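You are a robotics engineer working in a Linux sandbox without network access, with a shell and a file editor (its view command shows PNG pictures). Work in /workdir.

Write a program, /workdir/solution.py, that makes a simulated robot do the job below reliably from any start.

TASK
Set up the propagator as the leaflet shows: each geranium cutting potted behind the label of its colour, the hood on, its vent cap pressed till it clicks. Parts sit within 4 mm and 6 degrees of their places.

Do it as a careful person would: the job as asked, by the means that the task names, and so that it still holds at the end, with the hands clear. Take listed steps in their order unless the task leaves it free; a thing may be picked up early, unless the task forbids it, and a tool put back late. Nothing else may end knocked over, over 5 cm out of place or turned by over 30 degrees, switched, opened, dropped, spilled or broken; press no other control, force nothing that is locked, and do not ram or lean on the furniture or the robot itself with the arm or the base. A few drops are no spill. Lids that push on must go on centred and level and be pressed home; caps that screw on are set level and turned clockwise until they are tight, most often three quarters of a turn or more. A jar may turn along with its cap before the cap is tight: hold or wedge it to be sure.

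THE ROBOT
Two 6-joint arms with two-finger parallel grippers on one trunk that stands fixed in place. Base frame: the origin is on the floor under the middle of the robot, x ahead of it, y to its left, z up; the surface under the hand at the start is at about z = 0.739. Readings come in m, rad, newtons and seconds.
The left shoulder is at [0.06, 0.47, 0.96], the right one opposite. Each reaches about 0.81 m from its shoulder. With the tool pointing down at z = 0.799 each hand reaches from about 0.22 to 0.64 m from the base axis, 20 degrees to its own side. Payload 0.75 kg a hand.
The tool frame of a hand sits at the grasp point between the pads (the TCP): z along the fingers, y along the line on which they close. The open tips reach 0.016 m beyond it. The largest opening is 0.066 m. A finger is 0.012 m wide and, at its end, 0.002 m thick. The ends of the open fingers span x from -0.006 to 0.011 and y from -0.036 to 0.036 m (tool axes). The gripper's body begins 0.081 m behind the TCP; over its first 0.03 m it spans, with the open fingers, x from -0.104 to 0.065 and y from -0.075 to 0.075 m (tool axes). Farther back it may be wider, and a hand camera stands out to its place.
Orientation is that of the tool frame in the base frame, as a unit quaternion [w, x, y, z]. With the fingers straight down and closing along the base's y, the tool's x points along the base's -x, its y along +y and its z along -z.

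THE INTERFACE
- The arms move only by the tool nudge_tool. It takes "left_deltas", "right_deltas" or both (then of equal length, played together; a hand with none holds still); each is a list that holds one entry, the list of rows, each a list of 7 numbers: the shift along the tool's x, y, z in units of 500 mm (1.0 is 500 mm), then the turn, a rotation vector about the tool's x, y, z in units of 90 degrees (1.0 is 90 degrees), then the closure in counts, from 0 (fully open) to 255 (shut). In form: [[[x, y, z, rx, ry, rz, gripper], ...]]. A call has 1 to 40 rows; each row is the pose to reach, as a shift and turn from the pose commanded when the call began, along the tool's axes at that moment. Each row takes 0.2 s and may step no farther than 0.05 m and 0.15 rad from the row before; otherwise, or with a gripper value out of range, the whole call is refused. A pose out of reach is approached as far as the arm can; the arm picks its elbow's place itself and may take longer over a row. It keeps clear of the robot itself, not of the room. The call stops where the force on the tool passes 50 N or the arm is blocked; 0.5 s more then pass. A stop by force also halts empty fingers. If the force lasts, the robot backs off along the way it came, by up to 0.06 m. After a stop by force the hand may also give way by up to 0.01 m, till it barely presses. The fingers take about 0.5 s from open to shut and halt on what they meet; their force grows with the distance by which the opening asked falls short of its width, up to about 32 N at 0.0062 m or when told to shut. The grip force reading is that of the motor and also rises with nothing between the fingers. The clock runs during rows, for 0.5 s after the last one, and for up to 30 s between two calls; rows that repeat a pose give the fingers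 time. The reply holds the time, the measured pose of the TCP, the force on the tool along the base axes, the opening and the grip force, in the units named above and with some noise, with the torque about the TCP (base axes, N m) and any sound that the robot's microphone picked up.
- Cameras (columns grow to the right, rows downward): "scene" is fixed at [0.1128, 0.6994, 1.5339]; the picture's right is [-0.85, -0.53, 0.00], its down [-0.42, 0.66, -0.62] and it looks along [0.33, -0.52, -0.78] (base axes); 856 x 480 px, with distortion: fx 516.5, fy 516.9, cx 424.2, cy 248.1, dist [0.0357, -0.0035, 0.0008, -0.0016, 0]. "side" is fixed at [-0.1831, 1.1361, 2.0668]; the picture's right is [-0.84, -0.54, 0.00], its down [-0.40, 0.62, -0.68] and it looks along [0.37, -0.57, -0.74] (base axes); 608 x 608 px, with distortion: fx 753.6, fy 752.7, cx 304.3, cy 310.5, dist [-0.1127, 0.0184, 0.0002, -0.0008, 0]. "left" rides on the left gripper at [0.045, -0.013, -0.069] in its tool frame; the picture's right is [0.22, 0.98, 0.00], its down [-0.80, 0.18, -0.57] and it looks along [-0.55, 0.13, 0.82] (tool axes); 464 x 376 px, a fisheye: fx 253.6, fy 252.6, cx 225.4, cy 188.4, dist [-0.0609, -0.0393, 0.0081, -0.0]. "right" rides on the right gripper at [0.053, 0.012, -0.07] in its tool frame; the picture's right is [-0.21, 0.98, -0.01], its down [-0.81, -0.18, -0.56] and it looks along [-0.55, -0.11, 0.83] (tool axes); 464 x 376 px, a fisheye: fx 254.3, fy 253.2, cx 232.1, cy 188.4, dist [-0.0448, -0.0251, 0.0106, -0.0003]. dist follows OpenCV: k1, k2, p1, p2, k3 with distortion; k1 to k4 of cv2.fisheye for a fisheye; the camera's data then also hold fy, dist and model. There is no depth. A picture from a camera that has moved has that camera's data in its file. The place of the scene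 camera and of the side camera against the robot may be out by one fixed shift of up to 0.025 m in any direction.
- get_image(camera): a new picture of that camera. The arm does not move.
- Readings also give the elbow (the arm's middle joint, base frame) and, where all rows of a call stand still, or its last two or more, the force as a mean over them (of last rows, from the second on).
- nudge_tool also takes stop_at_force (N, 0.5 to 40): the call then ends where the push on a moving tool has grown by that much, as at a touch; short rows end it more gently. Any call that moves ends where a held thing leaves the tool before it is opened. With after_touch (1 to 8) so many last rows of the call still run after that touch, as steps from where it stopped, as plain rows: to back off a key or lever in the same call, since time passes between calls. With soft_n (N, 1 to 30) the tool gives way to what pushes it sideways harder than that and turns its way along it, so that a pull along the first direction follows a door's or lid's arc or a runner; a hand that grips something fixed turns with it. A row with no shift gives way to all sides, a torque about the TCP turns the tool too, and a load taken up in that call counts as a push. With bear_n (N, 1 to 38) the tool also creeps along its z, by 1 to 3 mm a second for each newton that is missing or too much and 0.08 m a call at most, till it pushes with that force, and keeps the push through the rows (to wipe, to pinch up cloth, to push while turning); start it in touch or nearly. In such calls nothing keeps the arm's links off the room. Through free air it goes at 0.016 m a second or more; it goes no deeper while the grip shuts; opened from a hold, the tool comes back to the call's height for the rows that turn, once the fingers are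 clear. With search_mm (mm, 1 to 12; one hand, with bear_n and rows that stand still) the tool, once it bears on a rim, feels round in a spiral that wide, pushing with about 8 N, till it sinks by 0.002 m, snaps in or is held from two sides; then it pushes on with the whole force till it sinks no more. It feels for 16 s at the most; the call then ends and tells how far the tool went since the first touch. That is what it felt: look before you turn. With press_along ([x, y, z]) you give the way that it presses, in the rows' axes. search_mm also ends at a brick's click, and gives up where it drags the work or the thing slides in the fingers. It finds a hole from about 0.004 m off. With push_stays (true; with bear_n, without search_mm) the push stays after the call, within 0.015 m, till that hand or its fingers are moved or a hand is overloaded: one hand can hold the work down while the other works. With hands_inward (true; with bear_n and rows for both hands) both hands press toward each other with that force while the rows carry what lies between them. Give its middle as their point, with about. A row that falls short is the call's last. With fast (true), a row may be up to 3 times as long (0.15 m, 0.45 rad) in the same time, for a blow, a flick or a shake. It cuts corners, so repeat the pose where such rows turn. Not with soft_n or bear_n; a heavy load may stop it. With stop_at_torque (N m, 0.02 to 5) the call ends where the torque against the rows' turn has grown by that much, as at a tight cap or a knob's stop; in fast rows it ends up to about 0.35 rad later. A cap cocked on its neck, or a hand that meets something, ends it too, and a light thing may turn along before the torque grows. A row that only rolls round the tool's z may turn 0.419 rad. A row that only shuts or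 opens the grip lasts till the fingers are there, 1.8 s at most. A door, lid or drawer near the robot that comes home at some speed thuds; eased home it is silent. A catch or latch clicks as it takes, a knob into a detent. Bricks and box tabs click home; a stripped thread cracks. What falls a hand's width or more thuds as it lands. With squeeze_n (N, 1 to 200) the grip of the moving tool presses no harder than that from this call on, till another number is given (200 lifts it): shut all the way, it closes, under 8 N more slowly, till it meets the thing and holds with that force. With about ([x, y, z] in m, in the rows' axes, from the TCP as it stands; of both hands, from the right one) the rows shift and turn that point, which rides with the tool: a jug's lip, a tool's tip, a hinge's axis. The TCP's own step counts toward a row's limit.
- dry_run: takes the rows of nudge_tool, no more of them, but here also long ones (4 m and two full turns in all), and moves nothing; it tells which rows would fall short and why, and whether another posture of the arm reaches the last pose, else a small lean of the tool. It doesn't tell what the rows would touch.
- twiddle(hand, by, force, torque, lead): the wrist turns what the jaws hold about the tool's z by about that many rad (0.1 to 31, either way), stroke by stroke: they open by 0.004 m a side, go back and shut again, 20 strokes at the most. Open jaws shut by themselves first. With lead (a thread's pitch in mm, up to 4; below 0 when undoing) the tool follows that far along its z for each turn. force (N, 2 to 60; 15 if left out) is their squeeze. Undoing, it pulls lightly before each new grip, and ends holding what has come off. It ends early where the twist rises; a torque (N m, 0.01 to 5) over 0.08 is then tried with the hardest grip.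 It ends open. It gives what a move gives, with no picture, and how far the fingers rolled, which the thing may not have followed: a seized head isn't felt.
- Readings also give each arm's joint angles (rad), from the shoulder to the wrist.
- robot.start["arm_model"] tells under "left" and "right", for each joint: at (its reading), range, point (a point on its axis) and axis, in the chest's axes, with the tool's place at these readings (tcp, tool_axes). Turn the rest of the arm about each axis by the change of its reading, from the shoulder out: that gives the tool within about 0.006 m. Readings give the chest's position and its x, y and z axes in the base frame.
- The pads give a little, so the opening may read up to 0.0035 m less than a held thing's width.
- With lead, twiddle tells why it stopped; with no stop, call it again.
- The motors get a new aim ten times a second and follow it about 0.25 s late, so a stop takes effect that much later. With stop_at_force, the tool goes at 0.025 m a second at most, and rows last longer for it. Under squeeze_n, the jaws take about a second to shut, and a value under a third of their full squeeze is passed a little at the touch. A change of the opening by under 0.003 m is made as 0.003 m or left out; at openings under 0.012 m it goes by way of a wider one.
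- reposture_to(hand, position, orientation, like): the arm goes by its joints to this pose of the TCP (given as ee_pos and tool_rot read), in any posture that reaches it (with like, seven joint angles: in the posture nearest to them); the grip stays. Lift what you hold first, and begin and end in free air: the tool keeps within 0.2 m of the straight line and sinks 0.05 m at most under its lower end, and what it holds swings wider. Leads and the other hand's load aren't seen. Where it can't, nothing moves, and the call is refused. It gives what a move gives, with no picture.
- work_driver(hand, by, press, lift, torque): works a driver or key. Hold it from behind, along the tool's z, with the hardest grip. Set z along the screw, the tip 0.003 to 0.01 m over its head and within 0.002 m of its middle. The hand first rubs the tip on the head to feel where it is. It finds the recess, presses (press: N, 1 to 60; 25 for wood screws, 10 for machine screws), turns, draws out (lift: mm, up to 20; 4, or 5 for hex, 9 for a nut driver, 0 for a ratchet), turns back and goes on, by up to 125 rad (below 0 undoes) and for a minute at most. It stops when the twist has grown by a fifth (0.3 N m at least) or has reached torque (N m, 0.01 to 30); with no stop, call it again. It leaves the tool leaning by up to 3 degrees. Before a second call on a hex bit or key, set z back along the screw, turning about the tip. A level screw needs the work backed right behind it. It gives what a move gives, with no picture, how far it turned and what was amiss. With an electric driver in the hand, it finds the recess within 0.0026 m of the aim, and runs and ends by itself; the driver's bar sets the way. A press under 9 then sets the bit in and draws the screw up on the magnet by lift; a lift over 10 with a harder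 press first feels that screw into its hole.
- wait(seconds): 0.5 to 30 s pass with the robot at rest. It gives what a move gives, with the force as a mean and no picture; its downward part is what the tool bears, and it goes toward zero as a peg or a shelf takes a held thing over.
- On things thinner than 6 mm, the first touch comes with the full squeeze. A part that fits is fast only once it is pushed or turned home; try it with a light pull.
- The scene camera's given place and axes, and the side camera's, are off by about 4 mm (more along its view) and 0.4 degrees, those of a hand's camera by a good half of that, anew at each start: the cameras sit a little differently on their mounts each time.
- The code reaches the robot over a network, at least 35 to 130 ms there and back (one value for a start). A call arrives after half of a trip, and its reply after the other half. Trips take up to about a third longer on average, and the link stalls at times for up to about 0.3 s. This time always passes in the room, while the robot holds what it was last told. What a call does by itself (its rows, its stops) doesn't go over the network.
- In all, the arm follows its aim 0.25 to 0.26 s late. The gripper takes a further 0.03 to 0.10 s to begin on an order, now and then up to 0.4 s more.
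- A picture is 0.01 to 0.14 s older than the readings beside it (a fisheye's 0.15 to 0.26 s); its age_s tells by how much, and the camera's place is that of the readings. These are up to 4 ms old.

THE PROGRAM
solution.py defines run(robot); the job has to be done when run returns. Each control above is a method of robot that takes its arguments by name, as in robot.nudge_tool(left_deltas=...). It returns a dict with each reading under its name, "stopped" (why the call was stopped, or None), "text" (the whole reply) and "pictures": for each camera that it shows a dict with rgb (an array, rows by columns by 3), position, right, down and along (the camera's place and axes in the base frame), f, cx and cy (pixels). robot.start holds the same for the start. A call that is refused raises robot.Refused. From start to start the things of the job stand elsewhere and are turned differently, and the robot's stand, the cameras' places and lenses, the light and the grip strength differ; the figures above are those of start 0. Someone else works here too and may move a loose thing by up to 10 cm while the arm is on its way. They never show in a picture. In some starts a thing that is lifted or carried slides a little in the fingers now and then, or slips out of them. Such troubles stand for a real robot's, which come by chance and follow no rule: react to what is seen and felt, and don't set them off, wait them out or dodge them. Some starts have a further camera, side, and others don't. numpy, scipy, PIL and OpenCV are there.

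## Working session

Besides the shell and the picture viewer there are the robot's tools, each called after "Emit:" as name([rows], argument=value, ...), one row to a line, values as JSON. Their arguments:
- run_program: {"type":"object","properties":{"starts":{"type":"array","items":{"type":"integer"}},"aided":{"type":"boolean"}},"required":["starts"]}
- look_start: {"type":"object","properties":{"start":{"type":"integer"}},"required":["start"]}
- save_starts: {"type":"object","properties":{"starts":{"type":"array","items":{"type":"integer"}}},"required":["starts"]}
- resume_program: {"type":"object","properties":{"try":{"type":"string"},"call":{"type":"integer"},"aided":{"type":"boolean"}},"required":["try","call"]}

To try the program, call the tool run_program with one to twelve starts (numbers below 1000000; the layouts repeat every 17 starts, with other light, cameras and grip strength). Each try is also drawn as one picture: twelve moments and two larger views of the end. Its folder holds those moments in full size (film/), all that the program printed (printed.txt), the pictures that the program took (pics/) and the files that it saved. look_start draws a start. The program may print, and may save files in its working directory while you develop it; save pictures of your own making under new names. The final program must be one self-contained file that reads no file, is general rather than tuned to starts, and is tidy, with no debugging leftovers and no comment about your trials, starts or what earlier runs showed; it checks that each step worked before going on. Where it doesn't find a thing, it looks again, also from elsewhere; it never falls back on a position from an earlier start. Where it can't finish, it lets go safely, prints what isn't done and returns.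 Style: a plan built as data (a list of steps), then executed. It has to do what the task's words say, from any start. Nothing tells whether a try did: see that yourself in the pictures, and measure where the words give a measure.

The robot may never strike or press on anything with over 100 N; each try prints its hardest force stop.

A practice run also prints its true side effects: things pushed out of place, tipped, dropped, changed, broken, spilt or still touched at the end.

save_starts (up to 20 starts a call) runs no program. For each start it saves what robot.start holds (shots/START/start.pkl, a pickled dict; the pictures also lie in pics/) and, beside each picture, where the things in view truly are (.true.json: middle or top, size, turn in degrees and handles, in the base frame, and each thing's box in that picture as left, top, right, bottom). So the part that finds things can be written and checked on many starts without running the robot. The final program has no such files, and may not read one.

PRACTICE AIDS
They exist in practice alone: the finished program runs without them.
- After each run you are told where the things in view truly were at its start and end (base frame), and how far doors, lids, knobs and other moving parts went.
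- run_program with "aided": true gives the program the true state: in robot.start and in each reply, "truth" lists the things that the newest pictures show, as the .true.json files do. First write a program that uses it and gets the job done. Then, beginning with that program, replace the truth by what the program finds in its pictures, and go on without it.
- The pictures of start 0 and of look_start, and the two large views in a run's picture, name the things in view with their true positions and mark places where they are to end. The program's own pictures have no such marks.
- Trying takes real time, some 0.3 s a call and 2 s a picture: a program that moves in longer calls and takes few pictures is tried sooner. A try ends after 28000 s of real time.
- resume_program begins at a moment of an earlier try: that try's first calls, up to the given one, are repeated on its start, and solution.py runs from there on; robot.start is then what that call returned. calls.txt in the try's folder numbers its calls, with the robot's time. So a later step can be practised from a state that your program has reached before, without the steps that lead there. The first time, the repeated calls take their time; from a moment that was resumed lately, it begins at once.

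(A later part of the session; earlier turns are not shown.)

```bash
cd /workdir && cat src/50_arm.py src/55_scene.py
```

```text
# ---------------------------------------------------------------- the arms

UPPER_ARM, FOREARM, HAND = np.array([0.05955, 0, 0.3]), 0.3, 0.1997
JOINT_RANGE = np.array([[-3.0, -1.0, 0.36, -2.9, 0.2, -3.0], [3.0, 1.21, 2.9, 2.9, 2.17, 3.0]])
FINGERTIP = np.array([4.1, 0, 15.85]) * MM
WIDEST = 66 * MM
ROW_TIME, TURN_RATE = 0.2, 0.65
BRISK, STEADY, GENTLE, CREEP = 0.2, 0.07, 0.025, 0.005
CLICK = re.compile("heard:.*(click|snap)")

FINGERS = {side: finger_shape(side) for side in (-1, 1)}
HAND_SHAPE = Shape(0, [box("hand", (-35, 40), (-75, 75), (-150, -81)), box("hand", (-106, -30), (-30, 30), (-150, -81)),
                    box("hand", (30, 68), (-32, 32), (-115, -62)), box("hand", (-35, 35), (-45, 45), (-235, -150))])
LINK_SHAPES = (Shape(0, [box("hand", (-30, 85), (-55, 55), (-60, 335))]), Shape(0, [box("hand", (-30, 30), (-50, 50), (0, 310))]))


def links_of(joints):
    """Poses of upper arm, forearm and tool, seen from the shoulder."""
    upper = turn(Z * joints[0]) @ turn(Y * joints[1])
    fore = upper @ pose(UPPER_ARM, rotation(Y * joints[2]))
    wrist = fore @ pose(Z * FOREARM, rotation(Z * joints[3]) @ rotation(Y * joints[4]))
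    return upper, fore, wrist @ pose(Z * HAND, rotation(Z * joints[5]))


def joints_of(tool):
    """Joint angles, elbow up, for a tool pose seen from the shoulder. Out of reach, the arm is stretched."""
    wrist = tool[:3, 3] - tool[:3, 2] * HAND
    upper, crook = np.linalg.norm(UPPER_ARM), math.atan2(UPPER_ARM[0], UPPER_ARM[2])
    bend = math.acos(np.clip((wrist @ wrist - upper ** 2 - FOREARM ** 2) / (2 * upper * FOREARM), -1, 1))
    swing = math.atan2(wrist[1], wrist[0])
    lift = (math.atan2(math.hypot(*wrist[:2]), wrist[2]) - crook
            - math.atan2(FOREARM * math.sin(bend), upper + FOREARM * math.cos(bend)))
    rest = (rotation(Z * swing) @ rotation(Y * (lift + bend + crook))).T @ tool[:3, :3]
    return np.array([swing, lift, bend + crook, math.atan2(rest[1, 2], rest[0, 2]), lean(rest),
                     math.atan2(rest[2, 1], -rest[2, 0])])


def hand_pose(fingertip, yaw, pitch=0.0):
    """The tool with its fingertips at a point: pointing down, tilted by pitch toward the direction yaw."""
    return pose(fingertip, rotation(Z * yaw) @ rotation(Y * (math.pi - pitch))) @ pose(-FINGERTIP)


def in_mm(frame):
    return frame @ np.diag([MM, MM, MM, 1])


def hand_parts(tool, gap):
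    return [(HAND_SHAPE, in_mm(tool))] + [(FINGERS[side], in_mm(tool @ pose(Y * side * gap / 2))) for side in FINGERS]


class Trouble(Exception):
    """A step went wrong in a way that calls for a fresh look."""


class Arm:
    """Moves a hand to true poses: it allows for the believed calibration and for the lag of its soft joints."""

    def __init__(self, world, robot, side):
        self.world, self.robot, self.side = world, robot, side
        self.belief = belief = world.belief
        start = robot.start
        self.outward = 1 if side == "left" else -1
        self.shoulder = pose(np.add(start["chest position"], start["arm_model"][side]["point"][1]))
        self.stand = belief.add(spread([6, 6, 1], 0.2))
        self.offsets = belief.add(np.array([0.8, 0.5, 0.5, 3, 2.5, 3.5]) * DEG)
        self.jitter = belief.add(np.zeros(6))
        self.mount = belief.add(spread([1.8, 1.8, 3], 0.25))
        self.closure, self.held, self.clicked = 0, None, False
        self._read(start)
        self._lose_command()
        self.lag = np.zeros((2, 6))
        self.direction = np.zeros(6)
        self.aim = self.joints

        self.lens = inverse(self.command) @ Picture(side, start["pictures"][side]).told
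        self.tool = Frame(belief, np.r_[self.stand, self.offsets, self.jitter], lambda state: self._links(state, self.joints)[2])
        self.fingers = [Thing(world, f"{side} finger", FINGERS[way], scaled=False) for way in FINGERS]

    def _read(self, reply):
        mirror = np.array([-1, 1, 1, -1, 1, -1]) if self.side == "left" else 1
        self.joints = np.delete(reply[f"{self.side}_joint angles"], 2) * mirror
        self.gap = reply[f"{self.side}_finger_gap"]
        self.force = np.array(reply[f"{self.side}_ft_force"])
        self.forget_jitter()
        return reply

    def forget_jitter(self):
        self.belief.reset(self.jitter, np.full(6, 0.0008))

    def _links(self, state, joints):
        shoulder = self.shoulder @ twist(state[self.stand])
        return [shoulder @ link for link in links_of(joints + state[self.offsets] + state[self.jitter])]

    def camera(self):
        joints = self.joints
        return Frame(self.belief, np.r_[self.tool.index, self.mount],
                     lambda state: self._links(state, joints)[2] @ self.lens @ twist(state[self.mount]))

    def fingers_in(self, picture):
        """The fingers, placed as they were when the hand's camera took a picture."""
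        tool = Frame(self.belief, picture.camera.index,
                     lambda state: picture.camera.at(state) @ inverse(self.lens @ twist(state[self.mount])))
        for finger, way in zip(self.fingers, FINGERS):
            finger.put(tool, pose(Y * way * self.gap / 2), spread([0, 0.1, 0], 0))
        return self.fingers

    def screens(self, camera):
        """The arm's parts that can hide things from a camera."""
        *links, tool = self._links(self.belief.mean, self.joints)
        parts = [*zip(LINK_SHAPES, map(in_mm, links)), *hand_parts(tool, self.gap)]
        return parts[-2:] if camera == self.side else parts

    def joints_for(self, tool):
        state = self.belief.mean
        return joints_of(inverse(self.shoulder @ twist(state[self.stand])) @ tool) - state[self.offsets]

    def leeway(self, tool):
        """How far, in rad, the joints stay from their limits at this pose: negative where it is out of reach."""
        joints = self.joints_for(tool)
        return min((joints - JOINT_RANGE[0]).min(), (JOINT_RANGE[1] - joints).min())

    def overhang(self, tool):
        """How far out from the shoulder the arm's weight lies: the mean of elbow, wrist and tool."""
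        _, fore, hand = links_of(self.joints_for(tool))
        return sum(math.hypot(*point[:2]) for point in (fore[:3, 3], moved(fore, Z * FOREARM), hand[:3, 3])) / 3

    def drawn_in(self, tool):
        """The pose, brought toward the shoulder as far as the arm's length requires."""
        inward = pose(unit((self.shoulder[:3, 3] - tool[:3, 3]) * [1, 1, 0]) * 3 * MM)
        for _ in range(100):
            joints = self.joints_for(tool)
            if joints[2] > JOINT_RANGE[0, 2] and joints[1] < JOINT_RANGE[1, 1]:
                break
            tool = inward @ tool
        return tool

    def _command_for(self, joints):
        """The pose to ask for so that the joints, which sag and rub, come to rest at these angles."""
        self.direction = np.clip(self.direction + (joints - self.aim) / 0.0015, -1, 1)
        self.aim = joints
        heft = self.held.kind.heft if self.held else 0.0
        lever = np.linalg.norm(moved(links_of(joints)[1], Z * FOREARM)[:2]) * (1 + heft)
        sag = np.array([0, -4 - 45 * lever, -7 - 14 * heft, 0, 0, 0]) / 1000
        friction = np.array([2.5, 6 + 23 * lever, 4, 2, 2, 2.5]) / 1000
        learnt = self.lag.mean(0) + self.direction * (self.lag[1] - self.lag[0]) / 2
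        asked = joints + sag + friction * self.direction + learnt
        return self.shoulder @ links_of(np.clip(asked, JOINT_RANGE[0] - 0.03, JOINT_RANGE[1] + 0.01))[2]

    def _learn(self):
        miss = np.clip(self.aim - self.joints, -0.03, 0.03)
        shares = np.full((2, 6), 0.75)
        shares[int(self.direction[1] < 0), 1] = 0.2
        self.lag = np.clip(self.lag + shares * miss, -0.06, 0.06)
        self.aim = self.aim - 0.75 * miss
        self.command_known &= bool(np.abs(self.lag).max() < 0.045)

    def send(self, commands, closing=0, **options):
        """Play commanded poses, one a row, while the fingers close by so many counts a row."""
        poses = subdivided([self.command, *commands], 0.049, 0.148)
        for first in range(0, len(poses), 20):
            steps = [inverse(self.command) @ each for each in poses[first:first + 20]]
            rows = []
            for step in steps:
                self.closure = min(255, self.closure + closing)
                rows.append([*(step[:3, 3] / 0.5).tolist(), *(rotation_vector(step) / (90 * DEG)).tolist(), self.closure])
            reply = self._read(self.robot.nudge_tool(**{f"{self.side}_deltas": [rows]}, **options))
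            self.command = poses[first + len(steps) - 1]
            self.clicked |= bool(CLICK.search(reply["text"]))
            self.command_known &= "out of reach" not in reply["text"]
            if reply["stopped"]:
                self._lose_command()
                break
        return reply

    def _lose_command(self):
        self.command, self.command_known = self.shoulder @ links_of(self.joints)[2], False

    def _paced(self, path, speed):
        """Joint angles one row apart along a path, easing in and out, and slow where shoulder or elbow have far to go."""
        path = [self.drawn_in(tool) for tool in path[:1] + subdivided(path, 0.015, 0.1)]
        joints = np.array([self.joints_for(tool) for tool in path])
        steps = np.c_[list(map(gap_between, path, path[1:])), abs(np.diff(joints[:, 1:3], axis=0))]
        rates = speed, min(TURN_RATE, 20 * speed), 1.5 * speed + 0.03, 3 * speed + 0.06
        clock = np.cumsum([0, *(steps / rates).max(1) + 1e-6])
        strides = np.ones(math.ceil(clock[-1] / ROW_TIME) + 1)
        strides[[0, -1]] = 0.6, 0.4
        places = np.interp(np.cumsum(strides) / strides.sum() * clock[-1], clock, np.arange(len(path))) - 1e-9
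        return [self.joints_for(blend(path[int(place)], path[int(place) + 1], place % 1)) for place in places]

    def follow(self, path, speed=STEADY, touching=False):
        """Move the tool along true poses. In free air, what it falls short by is allowed for from then on."""
        commands = [self._command_for(joints) for joints in self._paced([self.tool.pose, *path], speed)]
        reply = self.send(commands + commands[-1:])
        if reply["stopped"]:
            raise Trouble(f"the {self.side} arm was stopped: {reply['stopped']}")
        if not touching:
            self._learn()

    def travel(self, goal):
        """Rise above everything on the table, swing over and come down to the goal."""
        if self.held or not self.command_known:
            self.follow([self._aloft(self.tool.pose)])
        if not self.command_known:
            self._renew_command()
        self.follow([*self._swing(goal), goal], self.held.kind.pace if self.held else BRISK)

    def _swing(self, goal):
        """Poses aloft that lead over a goal: evenly in the joints, and with the hand kept level if they allow it."""
        ends = [self.joints_for(self.drawn_in(self._aloft(tool))) for tool in (self.tool.pose, goal)]
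        even = [self._links(self.belief.mean, joints)[2] for joints in np.clip(np.linspace(*ends, 13), *JOINT_RANGE)]
        ups = np.linspace(even[0][2, :3], even[-1][2, :3], len(even))
        level = [self.drawn_in(self._aloft(tool @ turn(arc(up, tool[2, :3])))) for tool, up in zip(even, ups)]
        strides = np.diff([self.joints_for(tool) for tool in level], axis=0)
        return level if min(map(self.leeway, level)) > -0.02 and abs(strides).max() < 0.9 else map(self._aloft, even)

    def _aloft(self, tool):
        parts = hand_parts(tool, self.gap)
        if self.held:
            parts.append((self.held.shape, tool @ inverse(self.tool.pose) @ self.held.model))
        return raised(tool, max(0.0, self.world.ceiling() + 0.01 * bool(self.held) - lowest(parts)))

    def _renew_command(self):
        """After a stop the commanded pose is unknown: set it afresh, where the hand is."""
        x, y, z, w = Rotation.from_matrix(self.command[:3, :3]).as_quat().tolist()
        self.lag[:] = 0
        self._read(self.robot.reposture_to(hand=self.side, position=self.command[:3, 3].tolist(), orientation=[w, x, y, z]))
        self.command_known = True

    def view(self, point, swerve=0.0, pitch=0.0, distance=0.3):
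        """A tool pose from which the hand's camera faces a point. swerve turns it from the shoulder's line of sight."""
        x, y, _ = point - self.shoulder[:3, 3]
        return self.facing(point, hand_pose((0, 0, 0), math.atan2(y, x) + swerve, pitch), distance)

    def facing(self, point, tool, distance):
        """The tool pose shifted so that the hand's camera faces a point from that far."""
        return self.drawn_in(self._aloft(pose(point - moved(tool @ self.lens, Z * distance)) @ tool))

    def park(self):
        spot = self.shoulder[:3, 3] + [0.25, 0.2 * self.outward, 0.04]
        goal = hand_pose(spot, 30 * DEG * self.outward)
        if self.held:
            goal[:3, :3] = rotation(Z * (0.6 * self.outward - self.joints[0])) @ self.tool.pose[:3, :3]
            goal[:2, 3] += goal[:2, 2] * HAND / 2
        if gap_between(self.tool.pose, goal)[0] > 0.06:
            self.travel(goal)

    def open_to(self, gap):
        closure = round(255 * max(0.0, 1 - gap / WIDEST))
        if closure != self.closure:
            self.closure = closure
            self.send([self.command])

    def let_go(self, gap):
        """Open the fingers and draw them back. Should they catch inside a rim, they are first lifted out of it."""
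        held_gap = self.gap
        self.open_to(gap)
        if self.gap < gap - 5 * MM:
            self.open_to(held_gap + 3 * MM)
            self.follow([raised(self.tool.pose, 0.01)], GENTLE)
            self.open_to(gap)
        self.follow([raised(self.tool.pose @ pose(-Z * 0.04), 0.04)])
        self.open_to(WIDEST)

    def shut(self, squeeze):
        self.send([self.command] * ((255 - self.closure) // 15 + 3), closing=15, squeeze_n=squeeze)

    def press_down(self, forces):
        """Push on what lies under the fingertips, harder and harder until it clicks, and ease off again."""
        start = moved(self.tool.pose, FINGERTIP)

        def recentred(rise):
            drift = (moved(self.tool.pose, FINGERTIP) - start) * [1, 1, 0]
            return [pose((Z * rise - drift) * share) @ self.command for share in (0.25, 0.5, 0.75, 1)]

        for force in forces:
            commands = recentred(0)
            self.send(commands + commands[-1:] * 8, bear_n=force, press_along=(-self.tool.pose[2, :3]).tolist())
            if self.clicked:
                break
        for _ in range(15):
            if moved(self.tool.pose, FINGERTIP)[2] < start[2] + 0.015:
                self.send(recentred(0.012))
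        self._lose_command()


# ---------------------------------------------------------------- the table and what is on it

TABLE_HEIGHT = 0.739
LEAFLET_ORDER = ("red", "white", "pink", "purple")  # from the robot's left to its right
WELL_SEEN = 0.5
ROUND = 24


@dataclass(frozen=True)
class Grip:
    """Where the pads hold a thing (mm), the hand's yaw against it (degrees), and gaps between the pads (mm)."""
    point: tuple
    yaw: float
    width: float
    opening: float
    parting: float
    drawback: float = 0.0


@dataclass(frozen=True, eq=False)
class Kind:
    """How a kind of part is handled. Heights are mm above its seat.

    A stage of the way in tells where the leading corner is: its height, how far it is past its place along and
    across the part (mm), and by how many degrees it leads along and across."""
    turns: int  # how many turns about its upright axis leave it the same
    grips: tuple = ()
    squeeze: float = 0.0
    pace: float = 0.15  # m/s at which it is carried
    heft: float = 0.0  # the load that it adds at the shoulder, as a share of the arm's own
    overhang: float = math.inf  # of the arm, up to which the shoulder is sure to lift it
    way_in: tuple = ()
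    probes: tuple = ()  # stages that follow the first one until the corner sinks into its slot
    release: float = 0.0
    play: float = 2.0  # how far off it may be at the first stage
    visibility: float = WELL_SEEN  # the least share of its edges that a picture shows
    tumbles: tuple = ()  # tilts in which it comes to rest when it falls over


BASE = Kind(2, visibility=0.4)
RACK = Kind(2, visibility=0.4)
GRID = Kind(1, tuple(Grip((0, POT_ROW, 5.5), yaw, 20, 36, 30) for yaw in (90, -90)), squeeze=25,
            way_in=((16, -3, -3, 1.7, 5), (7.5, -3, -3, 1.7, 5), (7.5, 2.5, -3, 1.7, 5), (7.5, 1.7, -3, 0, 5),
                    (7.5, 1, 3, 0, 5), (6.5, 0.5, 1.7, 0, 0)),
            play=1.5, visibility=0.75)
POT = Kind(ROUND, (Grip((0, 0, 47), 0, 56, 66, 64),), squeeze=12, way_in=((33,),), release=2, tumbles=(78, 180))
CUTTING = Kind(ROUND, (Grip((0, 0, 36), 0, 38, 62, 58),), squeeze=6, way_in=((52,),), release=22,
               visibility=0.4, tumbles=(83,))
LABEL = Kind(2, (Grip((0, 0, 54), 0, 3, 22, 10), Grip((0, 0, 54), 90, 18, 32, 26, drawback=20)), squeeze=30,
             way_in=((34, -2.5, 0, 13), (21.5, 1, 0, 13), (22, 1, 0, 12), (21, 1, 0, 9), (20, 0.5)),
             probes=tuple((22, -2, across, 13) for across in (0, 0, 0, 0, -0.8, 0.8, 0.8, -0.8, -1.5, -1.5, 1.5, 1.5, 0)),
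             release=2, visibility=0.4, tumbles=(90,))
HOOD = Kind(1, tuple(Grip((0, 0, 107), yaw + skew, 49, 64, 60, abs(skew)) for skew in (0, -16, 16) for yaw in (90, -90)),
            squeeze=32, pace=0.06, heft=0.5, overhang=0.475,
            way_in=((11, -6, -6, 2, 5), (3, -6, -6, 2, 5), (3, 5.5, -6, 2, 5), (0.5, 3.5, -6, 0, 5),
                    (0.5, 2, 4.5, 0, 5), (0.5, 1, 3)),
            play=3, visibility=0.3)
CAP = Kind(ROUND, (Grip((0, 0, 13), 0, 31, 48, 42),), squeeze=25,
           way_in=((9, -3.5, 0, 12), (1.5, -3.5, 0, 12), (1.5, 3, 0, 12), (1, 2)),
           release=-1, play=0.9, visibility=0.3, tumbles=(46, 180))


class Part(Thing):
    def __init__(self, world, name, shape, kind):
        super().__init__(world, name, shape)
        self.kind = kind
        self.last_parent = self.last_pose = None

    def lose(self):
        if self.root().parent:
            for part in self.family():
                part.last_pose = part.pose
        self.last_parent, self.parent = self.parent or self.last_parent, None

    def foot(self):
        return self.shape.corners[self.shape.corners[:, 2] < 1] * MM * self.world.size

    def turns(self):
        return [turn(Z * angle) for angle in np.linspace(0, 2 * math.pi, self.kind.turns, endpoint=False)]

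    def rest(self, tilt=0, height=0):
        """The part's pose, at the nominal size, when it rests with that tilt on a level so many mm over the table."""
        tilted = turn(X * tilt * DEG)
        corners = self.shape.solids[0].corners if self.kind is CUTTING else self.shape.corners
        return raised(tilted, (height - moved(tilted, corners)[:, 2].min()) * MM)

    def lay(self, parent, where):
        """Let the part ride on a parent, at a pose given in the base frame."""
        local = inverse(parent.pose) @ where
        local[:3, 3] /= self.world.size if isinstance(parent, Thing) else 1
        self.put(parent, local, np.zeros(6))

    def doubt(self, shift, tilt):
        """Allow that the part has moved on its parent by about so many mm and degrees, in the ways that it can."""
        if self.parent is self.world.table and not is_upright(self.pose):
            about, freedom = pose(self.middle), [1, 1, 0.3, 0.3, 0.3, 1]
        elif self.parent is self.world.table:
            about, freedom = pose(self.middle), [1, 1, 0.3 * (self.kind is LABEL), 0, 0, 1]
        elif isinstance(self.parent, Thing):
            about, freedom = pose(self.middle), np.ones(6)
        else:
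            about, freedom = self.parent.pose @ pose(FINGERTIP), [1, 0.3, 1, 0.6, 1, 0.3]
        step = inverse(self.pose) @ about
        axes = step[:3, :3]
        root = np.block([[axes, np.cross(step[:3, 3], axes.T).T], [0 * axes, axes]]) * spread(shift, tilt) * freedom
        root[5] *= self.kind.turns != ROUND
        self.belief.loosen(self.own, root)

    def family(self):
        """The part and all that rides on it."""
        return [self] + [rider for part in self.world.parts.values() if part.parent is self for rider in part.family()]

    def root(self):
        return self.parent.root() if isinstance(self.parent, Part) else self


class World:
    def __init__(self, robot):
        self.robot = robot
        self.belief = belief = Belief()
        self.size_index = belief.add([0.03], 0.98)[0]
        height = belief.add([0.012], TABLE_HEIGHT)
        self.table = Frame(belief, height, lambda state: pose(Z * state[height]))
        self.tabletop = np.array([[0, 0, 1]])  # bounds of the area that is known to be table
        self.arms = {side: Arm(self, robot, side) for side in ("left", "right")}
        self.fixed_cameras = {name: self._fixed_camera(Picture(name, data))
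                              for name, data in robot.start["pictures"].items() if name not in self.arms}
        colours = sorted(LEAFLET_ORDER, key="white".__eq__)
        kit = [("base", base_shape(), BASE), ("grid", grid_shape(), GRID),
               *((f"{colour} pot", pot_shape(), POT) for colour in colours),
               ("hood", hood_shape(), HOOD), ("rack", rack_shape(), RACK), ("cap", cap_shape(), CAP),
               *((f"{colour} cutting", cutting_shape(colour), CUTTING) for colour in colours),
               *((f"{colour} label", label_shape(colour), LABEL) for colour in colours)]
        self.parts = {name: Part(self, name, shape, kind) for name, shape, kind in kit}

    def _fixed_camera(self, picture):
        error = self.belief.add(spread(13, 0.5))
        return Frame(self.belief, error, lambda state: picture.told @ twist(state[error]))

    @property
    def size(self):
        return self.belief.mean[self.size_index]

    def known(self):
        return [part for part in self.parts.values() if part.root().parent]

    def standing(self):
        return [part for part in self.known() if all(part is not arm.held for arm in self.arms.values())]

    def obstacles(self, *exempt):
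        return [(part.shape, part.model) for part in self.standing() if part not in exempt]

    def ceiling(self):
        """A height that clears everything on the table, also what is out of sight."""
        tops = [moved(model, shape.corners)[:, 2].max() for shape, model in self.obstacles()]
        tallest = 0.16 if self.parts["hood"].parent is self.parts["base"] else 0.115
        return max([self.table.pose[2, 3] + tallest, *tops]) + 0.025

    def off_groove(self, label):
        """The way from the rack's groove to a label that stands on the rack."""
        rack = self.parts["rack"]
        if label.kind is not LABEL or not (rack.parent and label.parent and is_upright(label.pose)):
            return np.zeros(3)
        return rack.pose[:3, 1] * (inverse(rack.pose) @ label.pose)[1, 3]

    def forget_jitter(self):
        for arm in self.arms.values():
            arm.forget_jitter()

    def make_room(self, arm):
        for other in self.arms.values():
            if other is not arm:
                other.park()

    def picture(self, camera):
        return self.situate(Picture(camera, self.robot.get_image(camera=camera)["pictures"][camera]))

    def situate(self, picture):
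        picture.camera = self.fixed_cameras.get(picture.name) or self.arms[picture.name].camera()
        picture.screens = [part for arm in self.arms.values() for part in arm.screens(picture.name)]
        return picture

    def fit(self, picture, things, needed=0.0):
        """Fit things together, leaving out those that the picture doesn't bear out.

        Gives the share of their edges that was found, or None if they aren't in view."""
        fit = Fit(self, picture, things).search().refine()
        if not fit.edges:
            return None
        support = fit.support
        overall = np.average(list(support.values()), weights=[edges.share.sum() for edges in fit.edges.values()])
        if overall >= needed:
            borne_out = [thing for thing in support if support[thing] >= min(WELL_SEEN, needed or 1)]
            if len(borne_out) < len(support):
                fit.keep(borne_out).refine((2.5, 2))
            if fit.edges:
                fit.accept()
        return overall

    def track(self, picture, part):
        """Follow a part with all that rides on it, searching wider if need be. False if it is gone, None if out of view."""
        for shift, tilt, margin in ((0, 0, 0), (8, 4, 0.1)):
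            cov = self.belief.cov.copy()
            part.doubt(shift, tilt)
            needed = part.kind.visibility + margin
            support = self.fit(picture, part.family(), needed)
            if support is None and not shift:
                return None
            if support is not None and support >= needed:
                return True
            self.belief.cov = cov
        return False
```

```bash
cd /workdir && cat ex13.py t34.py dev.py mk.sh; cat src/25_kit.py
```

```text
STATES = [("032_start113", "seat white label"), ("032_start104", "seat purple label"), ("032_start105", "seat red label"), ("032_start116", "seat pink label")]
WAYS, OUT = dict(N=0), []
@wrap(Arm, "follow")
def _(old, a, path, speed=STEADY, **k):
    old(a, path, speed, **k)
    if k and OUT:
        seat = OUT[0]; rel = inverse(seat.pose(a.world)) @ a.held.pose; c = moved(rel, a.held.foot()); c = c[c[:, 2].argsort()[:2]].mean(0) / MM / a.world.size
        OUT.append("%.0f,%.1f,%.0f" % (abs(c[0]) - 8.9 if lean(rel) > .1 else rel[0, 3] / MM, rel[1, 3] / MM, c[2]))
LABEL_LIFTS = (0, 0)
T = lambda n: [t for t in REC.truth if t["name"] == n][0]
def body(robot):
    def off(s):
        d = pickle.load(open(f"/workdir/runs/{s[0]}/dev.pkl", "rb"))
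        return abs(abs(d["checks"][s[1]]["arms"]["left"]["joints"]) - abs(np.delete(robot.r.start["left_joint angles"], 2))).sum()
    RUN, STEP = min(STATES, key=off)
    w = resumed(RUN, STEP); w.tabletop = np.array([[0, 0, 1]])
    for a in w.arms.values(): a._read(robot.r.start)
    k = Worker(w); plan = make_plan(w); names = list(map(str, plan)); part, seat = plan[names.index(STEP)].arguments
    while not k.hold: k.take(part, choose_hold(w, part, part.pose, seat))
    arm = k.hold.arm; above = lambda h, f: k.tool_for(raised(seat.pose(w), h * MM) @ f); obstacles = w.obstacles(part, seat.parent)
    f = min(part.turns(), key=lambda f: (awkwardness(arm, above(2, f), 0.01, obstacles), -arm.leeway(above(2, f))))
    arm.travel(above(62, f)); res = {}
    for i in range(12):
        for name, way in WAYS.items():
            k.watch(3, seat.parent); OUT[:] = [seat]
            ok = k.insert(f, i); log('TRY', int(ok), *OUT[1:]); res[name] = res.get(name, "") + "01"[ok]
            arm.follow([raised(arm.tool.pose, 0.03), above(62, f)])
    _print(RUN, res)
def run(robot): dev_run(robot, body)
from see import *
import re
for a in sys.argv[1:]:
  for d in sorted(glob.glob(f'runs/{a}*')):
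    r=Run(os.path.basename(d)); w=r.w; last=None; print('##',d)
    for l in open(d+'/log.txt'):
        m=re.search(r'look#(\d+)',l)
        if m: last=int(m[1])
        m=re.search(r'INSERT (\w+) label (\w+) (.*)',l)
        if m:
            cam,s,b=r.d['snaps'][last]; restore(w,{**b,'cov':s['cov']}); T={t['name']:t for t in r.truths[last-1]}
            p,g=w.parts[m[1]+' label'],w.parts['grid']; t=T[m[1]+' plant label']
            off=g.middle-T['pot grid']['centre']; e=(p.middle-t['centre']-off)@g.pose[:3,:3]/MM
            tool=w.arms[cam].tool.pose; h=moved(inverse(tool),t['centre']+off)/MM
            print(int(m[2]=='True'),'err %.1f %.1f %.1f'%tuple(e),'tilt %.0f/%d'%(lean(p.pose)/DEG,t['tilt']),'inhand %.0f %.0f'%(h[0],h[2]),'end',re.sub(' +',' ',m[3]))

# ================= development harness (not part of the final program)
import pickle, time, os, traceback
np.set_printoptions(precision=1, suppress=True, linewidth=220)
_LOG = open("log.txt", "w", buffering=1)
class Rec:
    def __init__(s, robot):
        s.r, s.start, s.Refused, s.n, s.pics, s.t, s.truth, s.calls = robot, robot.start, robot.Refused, 0, 0, 0.0, robot.start.get("truth"), []
    def __getattr__(s, name):
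        def call(**kw):
            s.n += 1
            r = getattr(s.r, name)(**kw)
            s.t = r.get("t", s.t)
            if name == "get_image": s.pics += 1; s.truth = (r.get("truth") or []) + [t for t in s.truth or [] if "clay" in t["name"] and not any(np.linalg.norm(np.subtract(u["centre"], t["centre"])) < .03 for u in r.get("truth") or []) or t["name"] not in [u["name"] for u in r.get("truth") or []]]
            else:
                x = [l for l in r.get("text", "").split("\n") if l and not l.startswith(("left_", "right_", "chest", "t:", "truth", "stops so far", "left joints", "right joints"))]
                if x: log("   TEXT", name, " | ".join(x)[:400])
            s.calls.append((name, kw, {k: v for k, v in r.items() if k != "pictures"}))
            return r
        return call
REC = None
_print = print
def log(*a): _print("%3d %5.1f" % (REC.n, REC.t), *a, file=_LOG)
def six(T): return np.r_[T[:3, 3] / MM, rotation_vector(T) / DEG]
def wdiff(a, b): return np.r_[(a[:3, 3] - b[:3, 3]) / MM, rotation_vector(a[:3, :3] @ b[:3, :3].T) / DEG]
def true_of(part, m=None):
    w = part.name.split()
    c = [t for t in REC.truth or [] if t["name"].endswith(w[-1]) and (len(w) == 1 or w[1] == "pot" or t["name"].startswith(w[0]))]
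    return min(c, key=lambda t: np.linalg.norm(t["centre"] - (part.middle if m is None else m))) if c else None
def terr(part):
    t = true_of(part) if isinstance(part, Part) and part.parent else None
    if not t: return ""
    return "err%s yaw%.0f tilt %.0f/%s" % ((part.middle - t["centre"]) / MM, 0 if part.kind.turns == ROUND else wrapped(heading(part.pose) / DEG - t["yaw"], 180), lean(part.pose) / DEG, t.get("tilt"))
def snapshot(w):
    return dict(mean=w.belief.mean.copy(), cov=w.belief.cov.copy(),
                parts={k: (None if p.parent is None else "table" if p.parent is w.table else getattr(p.parent, "name", None) or [s for s, a in w.arms.items() if a.tool is p.parent][0], p.local.copy()) for k, p in w.parts.items()},
                arms={s: dict(held=a.held and a.held.name, **{k: np.copy(v) if isinstance(v, np.ndarray) else v for k, v in vars(a).items() if isinstance(v, (np.ndarray, float, int, bool))}) for s, a in w.arms.items()})
def restore(w, s):
    k = len(w.belief.mean) - len(s["mean"]); w.belief.mean, w.belief.cov = np.pad(s["mean"], (0, k)), np.pad(np.array(s["cov"], float), (0, k))
    for k, (par, local) in s["parts"].items():
        w.parts[k].parent = None if par is None else w.table if par == "table" else w.arms[par].tool if par in w.arms else w.parts[par]; w.parts[k].local = local
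    for side, d in s["arms"].items():
        vars(w.arms[side]).update(d); w.arms[side].held = d["held"] and w.parts[d["held"]]
SNAPS = {}
def wrap(cls, name):
    def deco(f):
        old = getattr(cls, name)
        setattr(cls, name, lambda self, *a, **k: f(old, self, *a, **k))
    return deco
@wrap(World, "picture")
def _(old, w, camera):
    p = old(w, camera); s = snapshot(w); s["cov"] = s["cov"].astype(np.float32); SNAPS[REC.pics] = [camera, s, None]; return p
@wrap(World, "fit")
def _(old, w, picture, things, *a):
    t = time.process_time(); LAST[:] = [None]; sup = old(w, picture, things, *a); s = snapshot(w); del s["cov"]
    if REC.pics in SNAPS: SNAPS[REC.pics][2] = s
    if not QUIET: log("look#%d" % REC.pics, picture.name[0], things[0].name if things else "", "n%d" % len(LAST[0] or ()), sup and "%.2f" % sup, *["%s:%.1f" % (t.name, v) for t, v in (LAST[0] or {}).items() if v < 0.5 and len(LAST[0]) > 1], terr(things[0]) if things else "")
    return sup
LAST = [None]
@wrap(Fit, "refine")
def _(old, f, *a):
    old(f, *a)
    if LAST[0] is None: LAST[0] = dict(f.support)
    return f
@wrap(Arm, "follow")
def _(old, a, path, *args, **k):
    try: return old(a, path, *args, **k)
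    finally: log("  move", a.side[0], (moved(path[-1], FINGERTIP) - a.world.table.pose[:3, 3]) / MM, "miss", wdiff(a.tool.pose, path[-1]), "F", a.force)
@wrap(Arm, "shut")
def _(old, a, *args, **k):
    old(a, *args, **k); log("  shut gap %.1f" % (a.gap / MM))
@wrap(Survey, "search")
def _(old, s, part, rests, *a):
    found = old(s, part, rests, *a); SCORES.extend(found); return found
SCORES, QUIET = [], []
@wrap(Lookout, "adopt")
def _(old, k, pictures, part, place):
    QUIET.append(1); sup = old(k, pictures, part, place); QUIET.pop()
    ADOPT.setdefault(part.name, []).append("%.2f+%.2f" % (([sc for sc, T in SCORES if T is place] + [9])[0], sup)); return sup
ADOPT = {}
@wrap(Lookout, "calibrate")
def _(old, k, pictures):
    QUIET.append(1); x = old(k, pictures); QUIET.pop(); log("CALIB look#%d" % REC.pics, round(x), len(k.world.known())); return x
@wrap(Lookout, "find")
def _(old, k, pictures, parts, *a, **kw):
    ADOPT.clear(); SCORES.clear(); old(k, pictures, parts, *a, **kw)
    for p in parts: x = ADOPT.get(p.name, [""]); log("FIND", p.name, x[-1] if p.parent else "NONE", terr(p), "of", *x[:-1 if p.parent else 9])
@wrap(Lookout, "colour_score")
def _(old, k, pictures, part):
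    x = old(k, pictures, part); log("COLOUR", part.name, "%.2f" % x); return x
@wrap(Lookout, "shows")
def _(old, k, picture, part):
    LAST[:] = [None]; x = old(k, picture, part); log("SHOWS", part.name, x, "%.2f" % LAST[0].get(part, -1)); return x
@wrap(Worker, "insert")
def _(old, k, *a):
    ok = old(k, *a); p = k.hold.arm.held; log("INSERT", p.name, ok, six(inverse(k.hold.seat.pose(k.world)) @ p.pose)[:3]); return ok
@wrap(Worker, "is_seated")
def _(old, k, p, seat):
    ok = old(k, p, seat)
    if p.parent is seat.parent and p.root().parent: log("SEAT", p.name, ok, six(inverse(seat.pose(k.world)) @ p.pose)[:3], "%.0f" % (lean(p.pose) / DEG), terr(p))
    return ok
@wrap(Arm, "press_down")
def _(old, a, f):
    PRESS[:] = [a.tool.pose]; old(a, f); PRESS.clear()
PRESS, GRIPPED = [], {}
@wrap(Thing, "put")
def _(old, p, parent, *a):
    if isinstance(p, Part) and p.parent and any(parent is x.tool for x in p.world.arms.values()):
        t = true_of(p); GRIPPED[p.name] = (p.middle - t["centre"]) if t else 0
    old(p, parent, *a)
@wrap(Worker, "watch")
def _(old, k, *a):
    p = k.hold.arm.held; m = p.middle
    try: old(k, *a)
    finally:
        t = true_of(p, m)
        if t:
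            d = (t["centre"] - m + GRIPPED.get(p.name, 0)) / MM
            if np.linalg.norm(d) > 3.5: log("SLIDE", p.name, d.round().astype(int), "tilt", t.get("tilt"), "left", p.parent and round(np.linalg.norm(t["centre"] - p.middle + GRIPPED.get(p.name, 0)) / MM))
@wrap(Arm, "send")
def _(old, a, *args, **k):
    x = old(a, *args, **k)
    if PRESS: log("BEAR", k.get("bear_n"), wdiff(a.tool.pose, PRESS[0])[:3], a.force)
    return x
_route, _carry, _run = choose_route, carry_out, run
def choose_route(w, p, *a):
    t = time.process_time(); h = _route(w, p, *a); log("ROUTE", p.name, "%.1f" % h.cost, h.arm and (h.arm.side, round(180 - lean(h.tool) / DEG), h.grip.drawback, h.seat.parent is w.table and h.seat.local[:3, 3] / MM), "%.0fs" % (time.process_time() - t)); return h
def carry_out(k, step):
    
    if str(step) not in CHECKS: checkpoint(k.world, str(step))
    CHECKS["tabletop"] = k.world.tabletop; return _carry(k, step)
def print(*a): log("PRINT", *a)
def dev_run(robot, body):
    global REC
    REC = Rec(robot)
    try: body(REC)
    except Exception:
        log(traceback.format_exc()); _print(traceback.format_exc()[-200:])
    finally:
        pickle.dump(dict(start=START[0] if START else robot.start, snaps=SNAPS, calls=REC.calls, checks=CHECKS), open("dev.pkl", "wb"))
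CHECKS, START = {}, []
def checkpoint(w, name):
    CHECKS[name] = snapshot(w); log("=== CHECKPOINT", name)
def resumed(run, name):
    d = pickle.load(open(f"/workdir/runs/{run}/dev.pkl", "rb")); REC.start = d["start"]; START.append(d["start"])
    w = World(REC); restore(w, d["checks"][name]); return w
XS = dict(zip(LEAFLET_ORDER, 68 * (np.arange(4) - 1.5)))
cat src/*.py dev.py ex8.py > solution.py
COLOURS = {
    "table": (125, 130, 130), "grid": (138, 148, 150), "shade": (100, 105, 105), "slot": (55, 58, 58),
    "green": (25, 48, 32), "mat": (80, 78, 74), "clay": (140, 76, 56), "hollow": (80, 42, 30),
    "soil": (42, 36, 32), "leaf": (50, 90, 45), "red": (150, 30, 35), "white": (190, 190, 175),
    "pink": (190, 90, 140), "purple": (85, 45, 140), "yellow": (210, 175, 55), "wood": (100, 80, 58),
    "hand": (42, 45, 52), "band": (40, 48, 46), "clear": (140, 160, 168),
}
TINTS = {name: np.log(np.array(rgb) + 16.0) for name, rgb in COLOURS.items()}

PLACES = (-102, -34, 34, 102)  # along the grid, from left to right
POT_ROW, LABEL_ROW, VENT, RACK_PLATE = 12, -37, 90, 6


def frame_of(material, outer, inner, heights, spacing):
    """Four boxes round a rectangle."""
    boxes = []
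    for side in (-1, 1):
        boxes.append(box(material, (-outer[0], outer[0]), (side * inner[1], side * outer[1]), heights, spacing))
        boxes.append(box(material, (side * inner[0], side * outer[0]), (-outer[1], outer[1]), heights, spacing))
    return boxes


def base_shape():
    solids = [*frame_of("green", (151, 61), (148, 58), (37, 47), 9),
              *frame_of("green", (149, 59), (143, 53), (38, 39.5), math.inf),
              *frame_of("green", (145, 55), (142, 52), (9, 40), 9),
              *(box("green", (side * 136, side * 142), (-52, 52), (9, 28), 9) for side in (-1, 1)),
              box("green", (-145, 145), (-55, 55), (0, 8), 9), box("mat", (-144, 144), (-54, 54), (5, 9))]
    around = np.vstack([rectangle((110, 12), 30, (8, 0)), rectangle((185, 90), 30, (6, 3))])
    return Shape(0.45, solids, swatches=[("green", rectangle((145, 55), 30, (10, 5)), around)], faint=True)


def grid_shape():
    marks = [(rectangle((141, 51), 8, (30, 14)), "grid", "shade")]
    plate, around = [rectangle((134, 44), 8, (10, 4))], [rectangle((152, 62), 8, (6, 4))]
    for x in PLACES:
        marks.append((circle(24.1, 8, 20, (x, POT_ROW), -1), "grid", "shade"))
        marks.append((rectangle((9.5, 2), 8, (5, 1), (x, LABEL_ROW), -1), "grid", "slot"))
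        plate.append(circle(3, 8, 2, (x, -22)))
        around.append(circle(15, 8, 6, (x, POT_ROW)))
    return Shape(0.08, [box("grid", (-141, 141), (-51, 51), (0, 8))], marks, [("pale", np.vstack(plate), np.vstack(around))])


def pot_shape():
    solids = [Cone("clay", (18.7, 27.8), (0, 47.5), (20, 5)), Cone("clay", (28.5, 28.5), (47.5, 52), (32, 1))]
    return Shape(0.3, solids, [(circle(23.5, 52, 24, outward=-1), "clay", "hollow")],
                 [("clay", np.vstack([circle(22, 48, 10), circle(13, 8, 5)]), np.vstack([circle(40, 48, 10), circle(34, 8, 6)]))])


def cutting_shape(colour):
    solids = [Cone("soil", (14.4, 19.8), (0, 40.6), (24, 6)), Cone("leaf", (4, 4), (40.6, 92)),
              Cone("leaf", (21, 24), (57, 79)), Cone(colour, (11, 9), (92, 101))]
    return Shape(0.4, solids, swatches=[(colour, circle(3, 96, 4), circle(20, 96, 8)),
                                        ("dark", np.vstack([circle(9, 8, 5), circle(12, 30, 5)]), circle(36, 18, 10))])


def label_shape(colour):
    """A white label's face may be as grey as the table: it is known by its bright top."""
    def lines(ys, zs):
        return np.vstack([stroke((-8, y, z), (8, y, z), Z, 3) for y in ys for z in zs])

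    solids = [box(colour, (-8.9, 8.9), (-1.45, 1.45), (0, 62), 4.2)]
    sides = [np.vstack([stroke((x, y, 30), (x, y, 85), Z, 3) for y in (-10, 10)]) for x in (-18, 18)]
    if colour != "white":
        return Shape(0.12, solids, swatches=[(colour, lines([0], (36, 50, 58, 62)), side) for side in sides])
    return Shape(0.12, solids, [(rectangle((8.9, 1.45), 62, (5, 1)), colour, "table")],
                 [("glint", lines([0], (60, 63)), side) for side in sides])


def hood_shape():
    solids = [*frame_of("band", (146.3, 56.3), (145.6, 55.6), (0, 7.8), 11),
              box("clear", (-146, 146), (-56, 56), (7.8, 96), 13), box("green", (-24, 24), (-6.8, 6.8), (96.6, 114.7), 4)]
    vent = [(circle(12, 98, 24, (VENT, 0), -1), "clear", "shade"), (circle(16, 98, 24, (VENT, 0)), "clear", "table")]
    return Shape(0.5, solids, vent,
                 [("green", stroke((-22, 0, 108), (22, 0, 108), Z, 5), rectangle((40, 24), 108, (4, 2))),
                  ("clear", rectangle((134, 46), 96, (10, 4)), rectangle((165, 75), 96, (10, 4)))])


def cap_shape():
    solids = [Cone("yellow", (8.4, 8.4), (0, 7.3), (16, 1)), Cone("yellow", (15.5, 15.5), (7.3, 17.4), (28, 2))]
    return Shape(0.35, solids, swatches=[("yellow", circle(10, 13, 8), circle(25, 13, 10))])


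def rack_shape():
    rails = [box("wood", (-100, 100), (side * 2, side * 8), (RACK_PLATE, 26)) for side in (-1, 1)]
    around = [rectangle((100, 36), 6, (8, 0)), *(stroke((x, -18, 6), (x, 18, 6), Z, 5) for x in (-116, 116))]
    return Shape(0.4, [box("wood", (-100, 100), (-20, 20), (0, RACK_PLATE), 9), *rails],
                 [(rectangle((100, 2), 26, (14, 0), outward=-1), "wood", "soil")],
                 [("wood", rectangle((94, 14), 6, (12, 2)), side) for side in around])


def finger_shape(side):
    """One finger in the tool's axes, its pad at y = 0."""
    def section(xs, ys, z):
        return corners_of(xs, side * np.array(ys), (z,))

    tip, waist = section((-0.85, 9.1), (0, 1.68), 15.85), section((-16.47, 17.72), (4.29, 20.87), -28)
    root = [(x, side * y, z) for y in (5.8, 21.5)
            for x, z in ((-22, -44), (19, -41), (30, -50), (33, -57), (31, -64), (31, -81), (-19, -81), (-25, -57))]
    return Shape(0.1, [Hull("hand", tip + waist, 3), Hull("hand", waist + section((-22.5, 21), (5.9, 21.5), -45)),
                  Hull("hand", root)])
```

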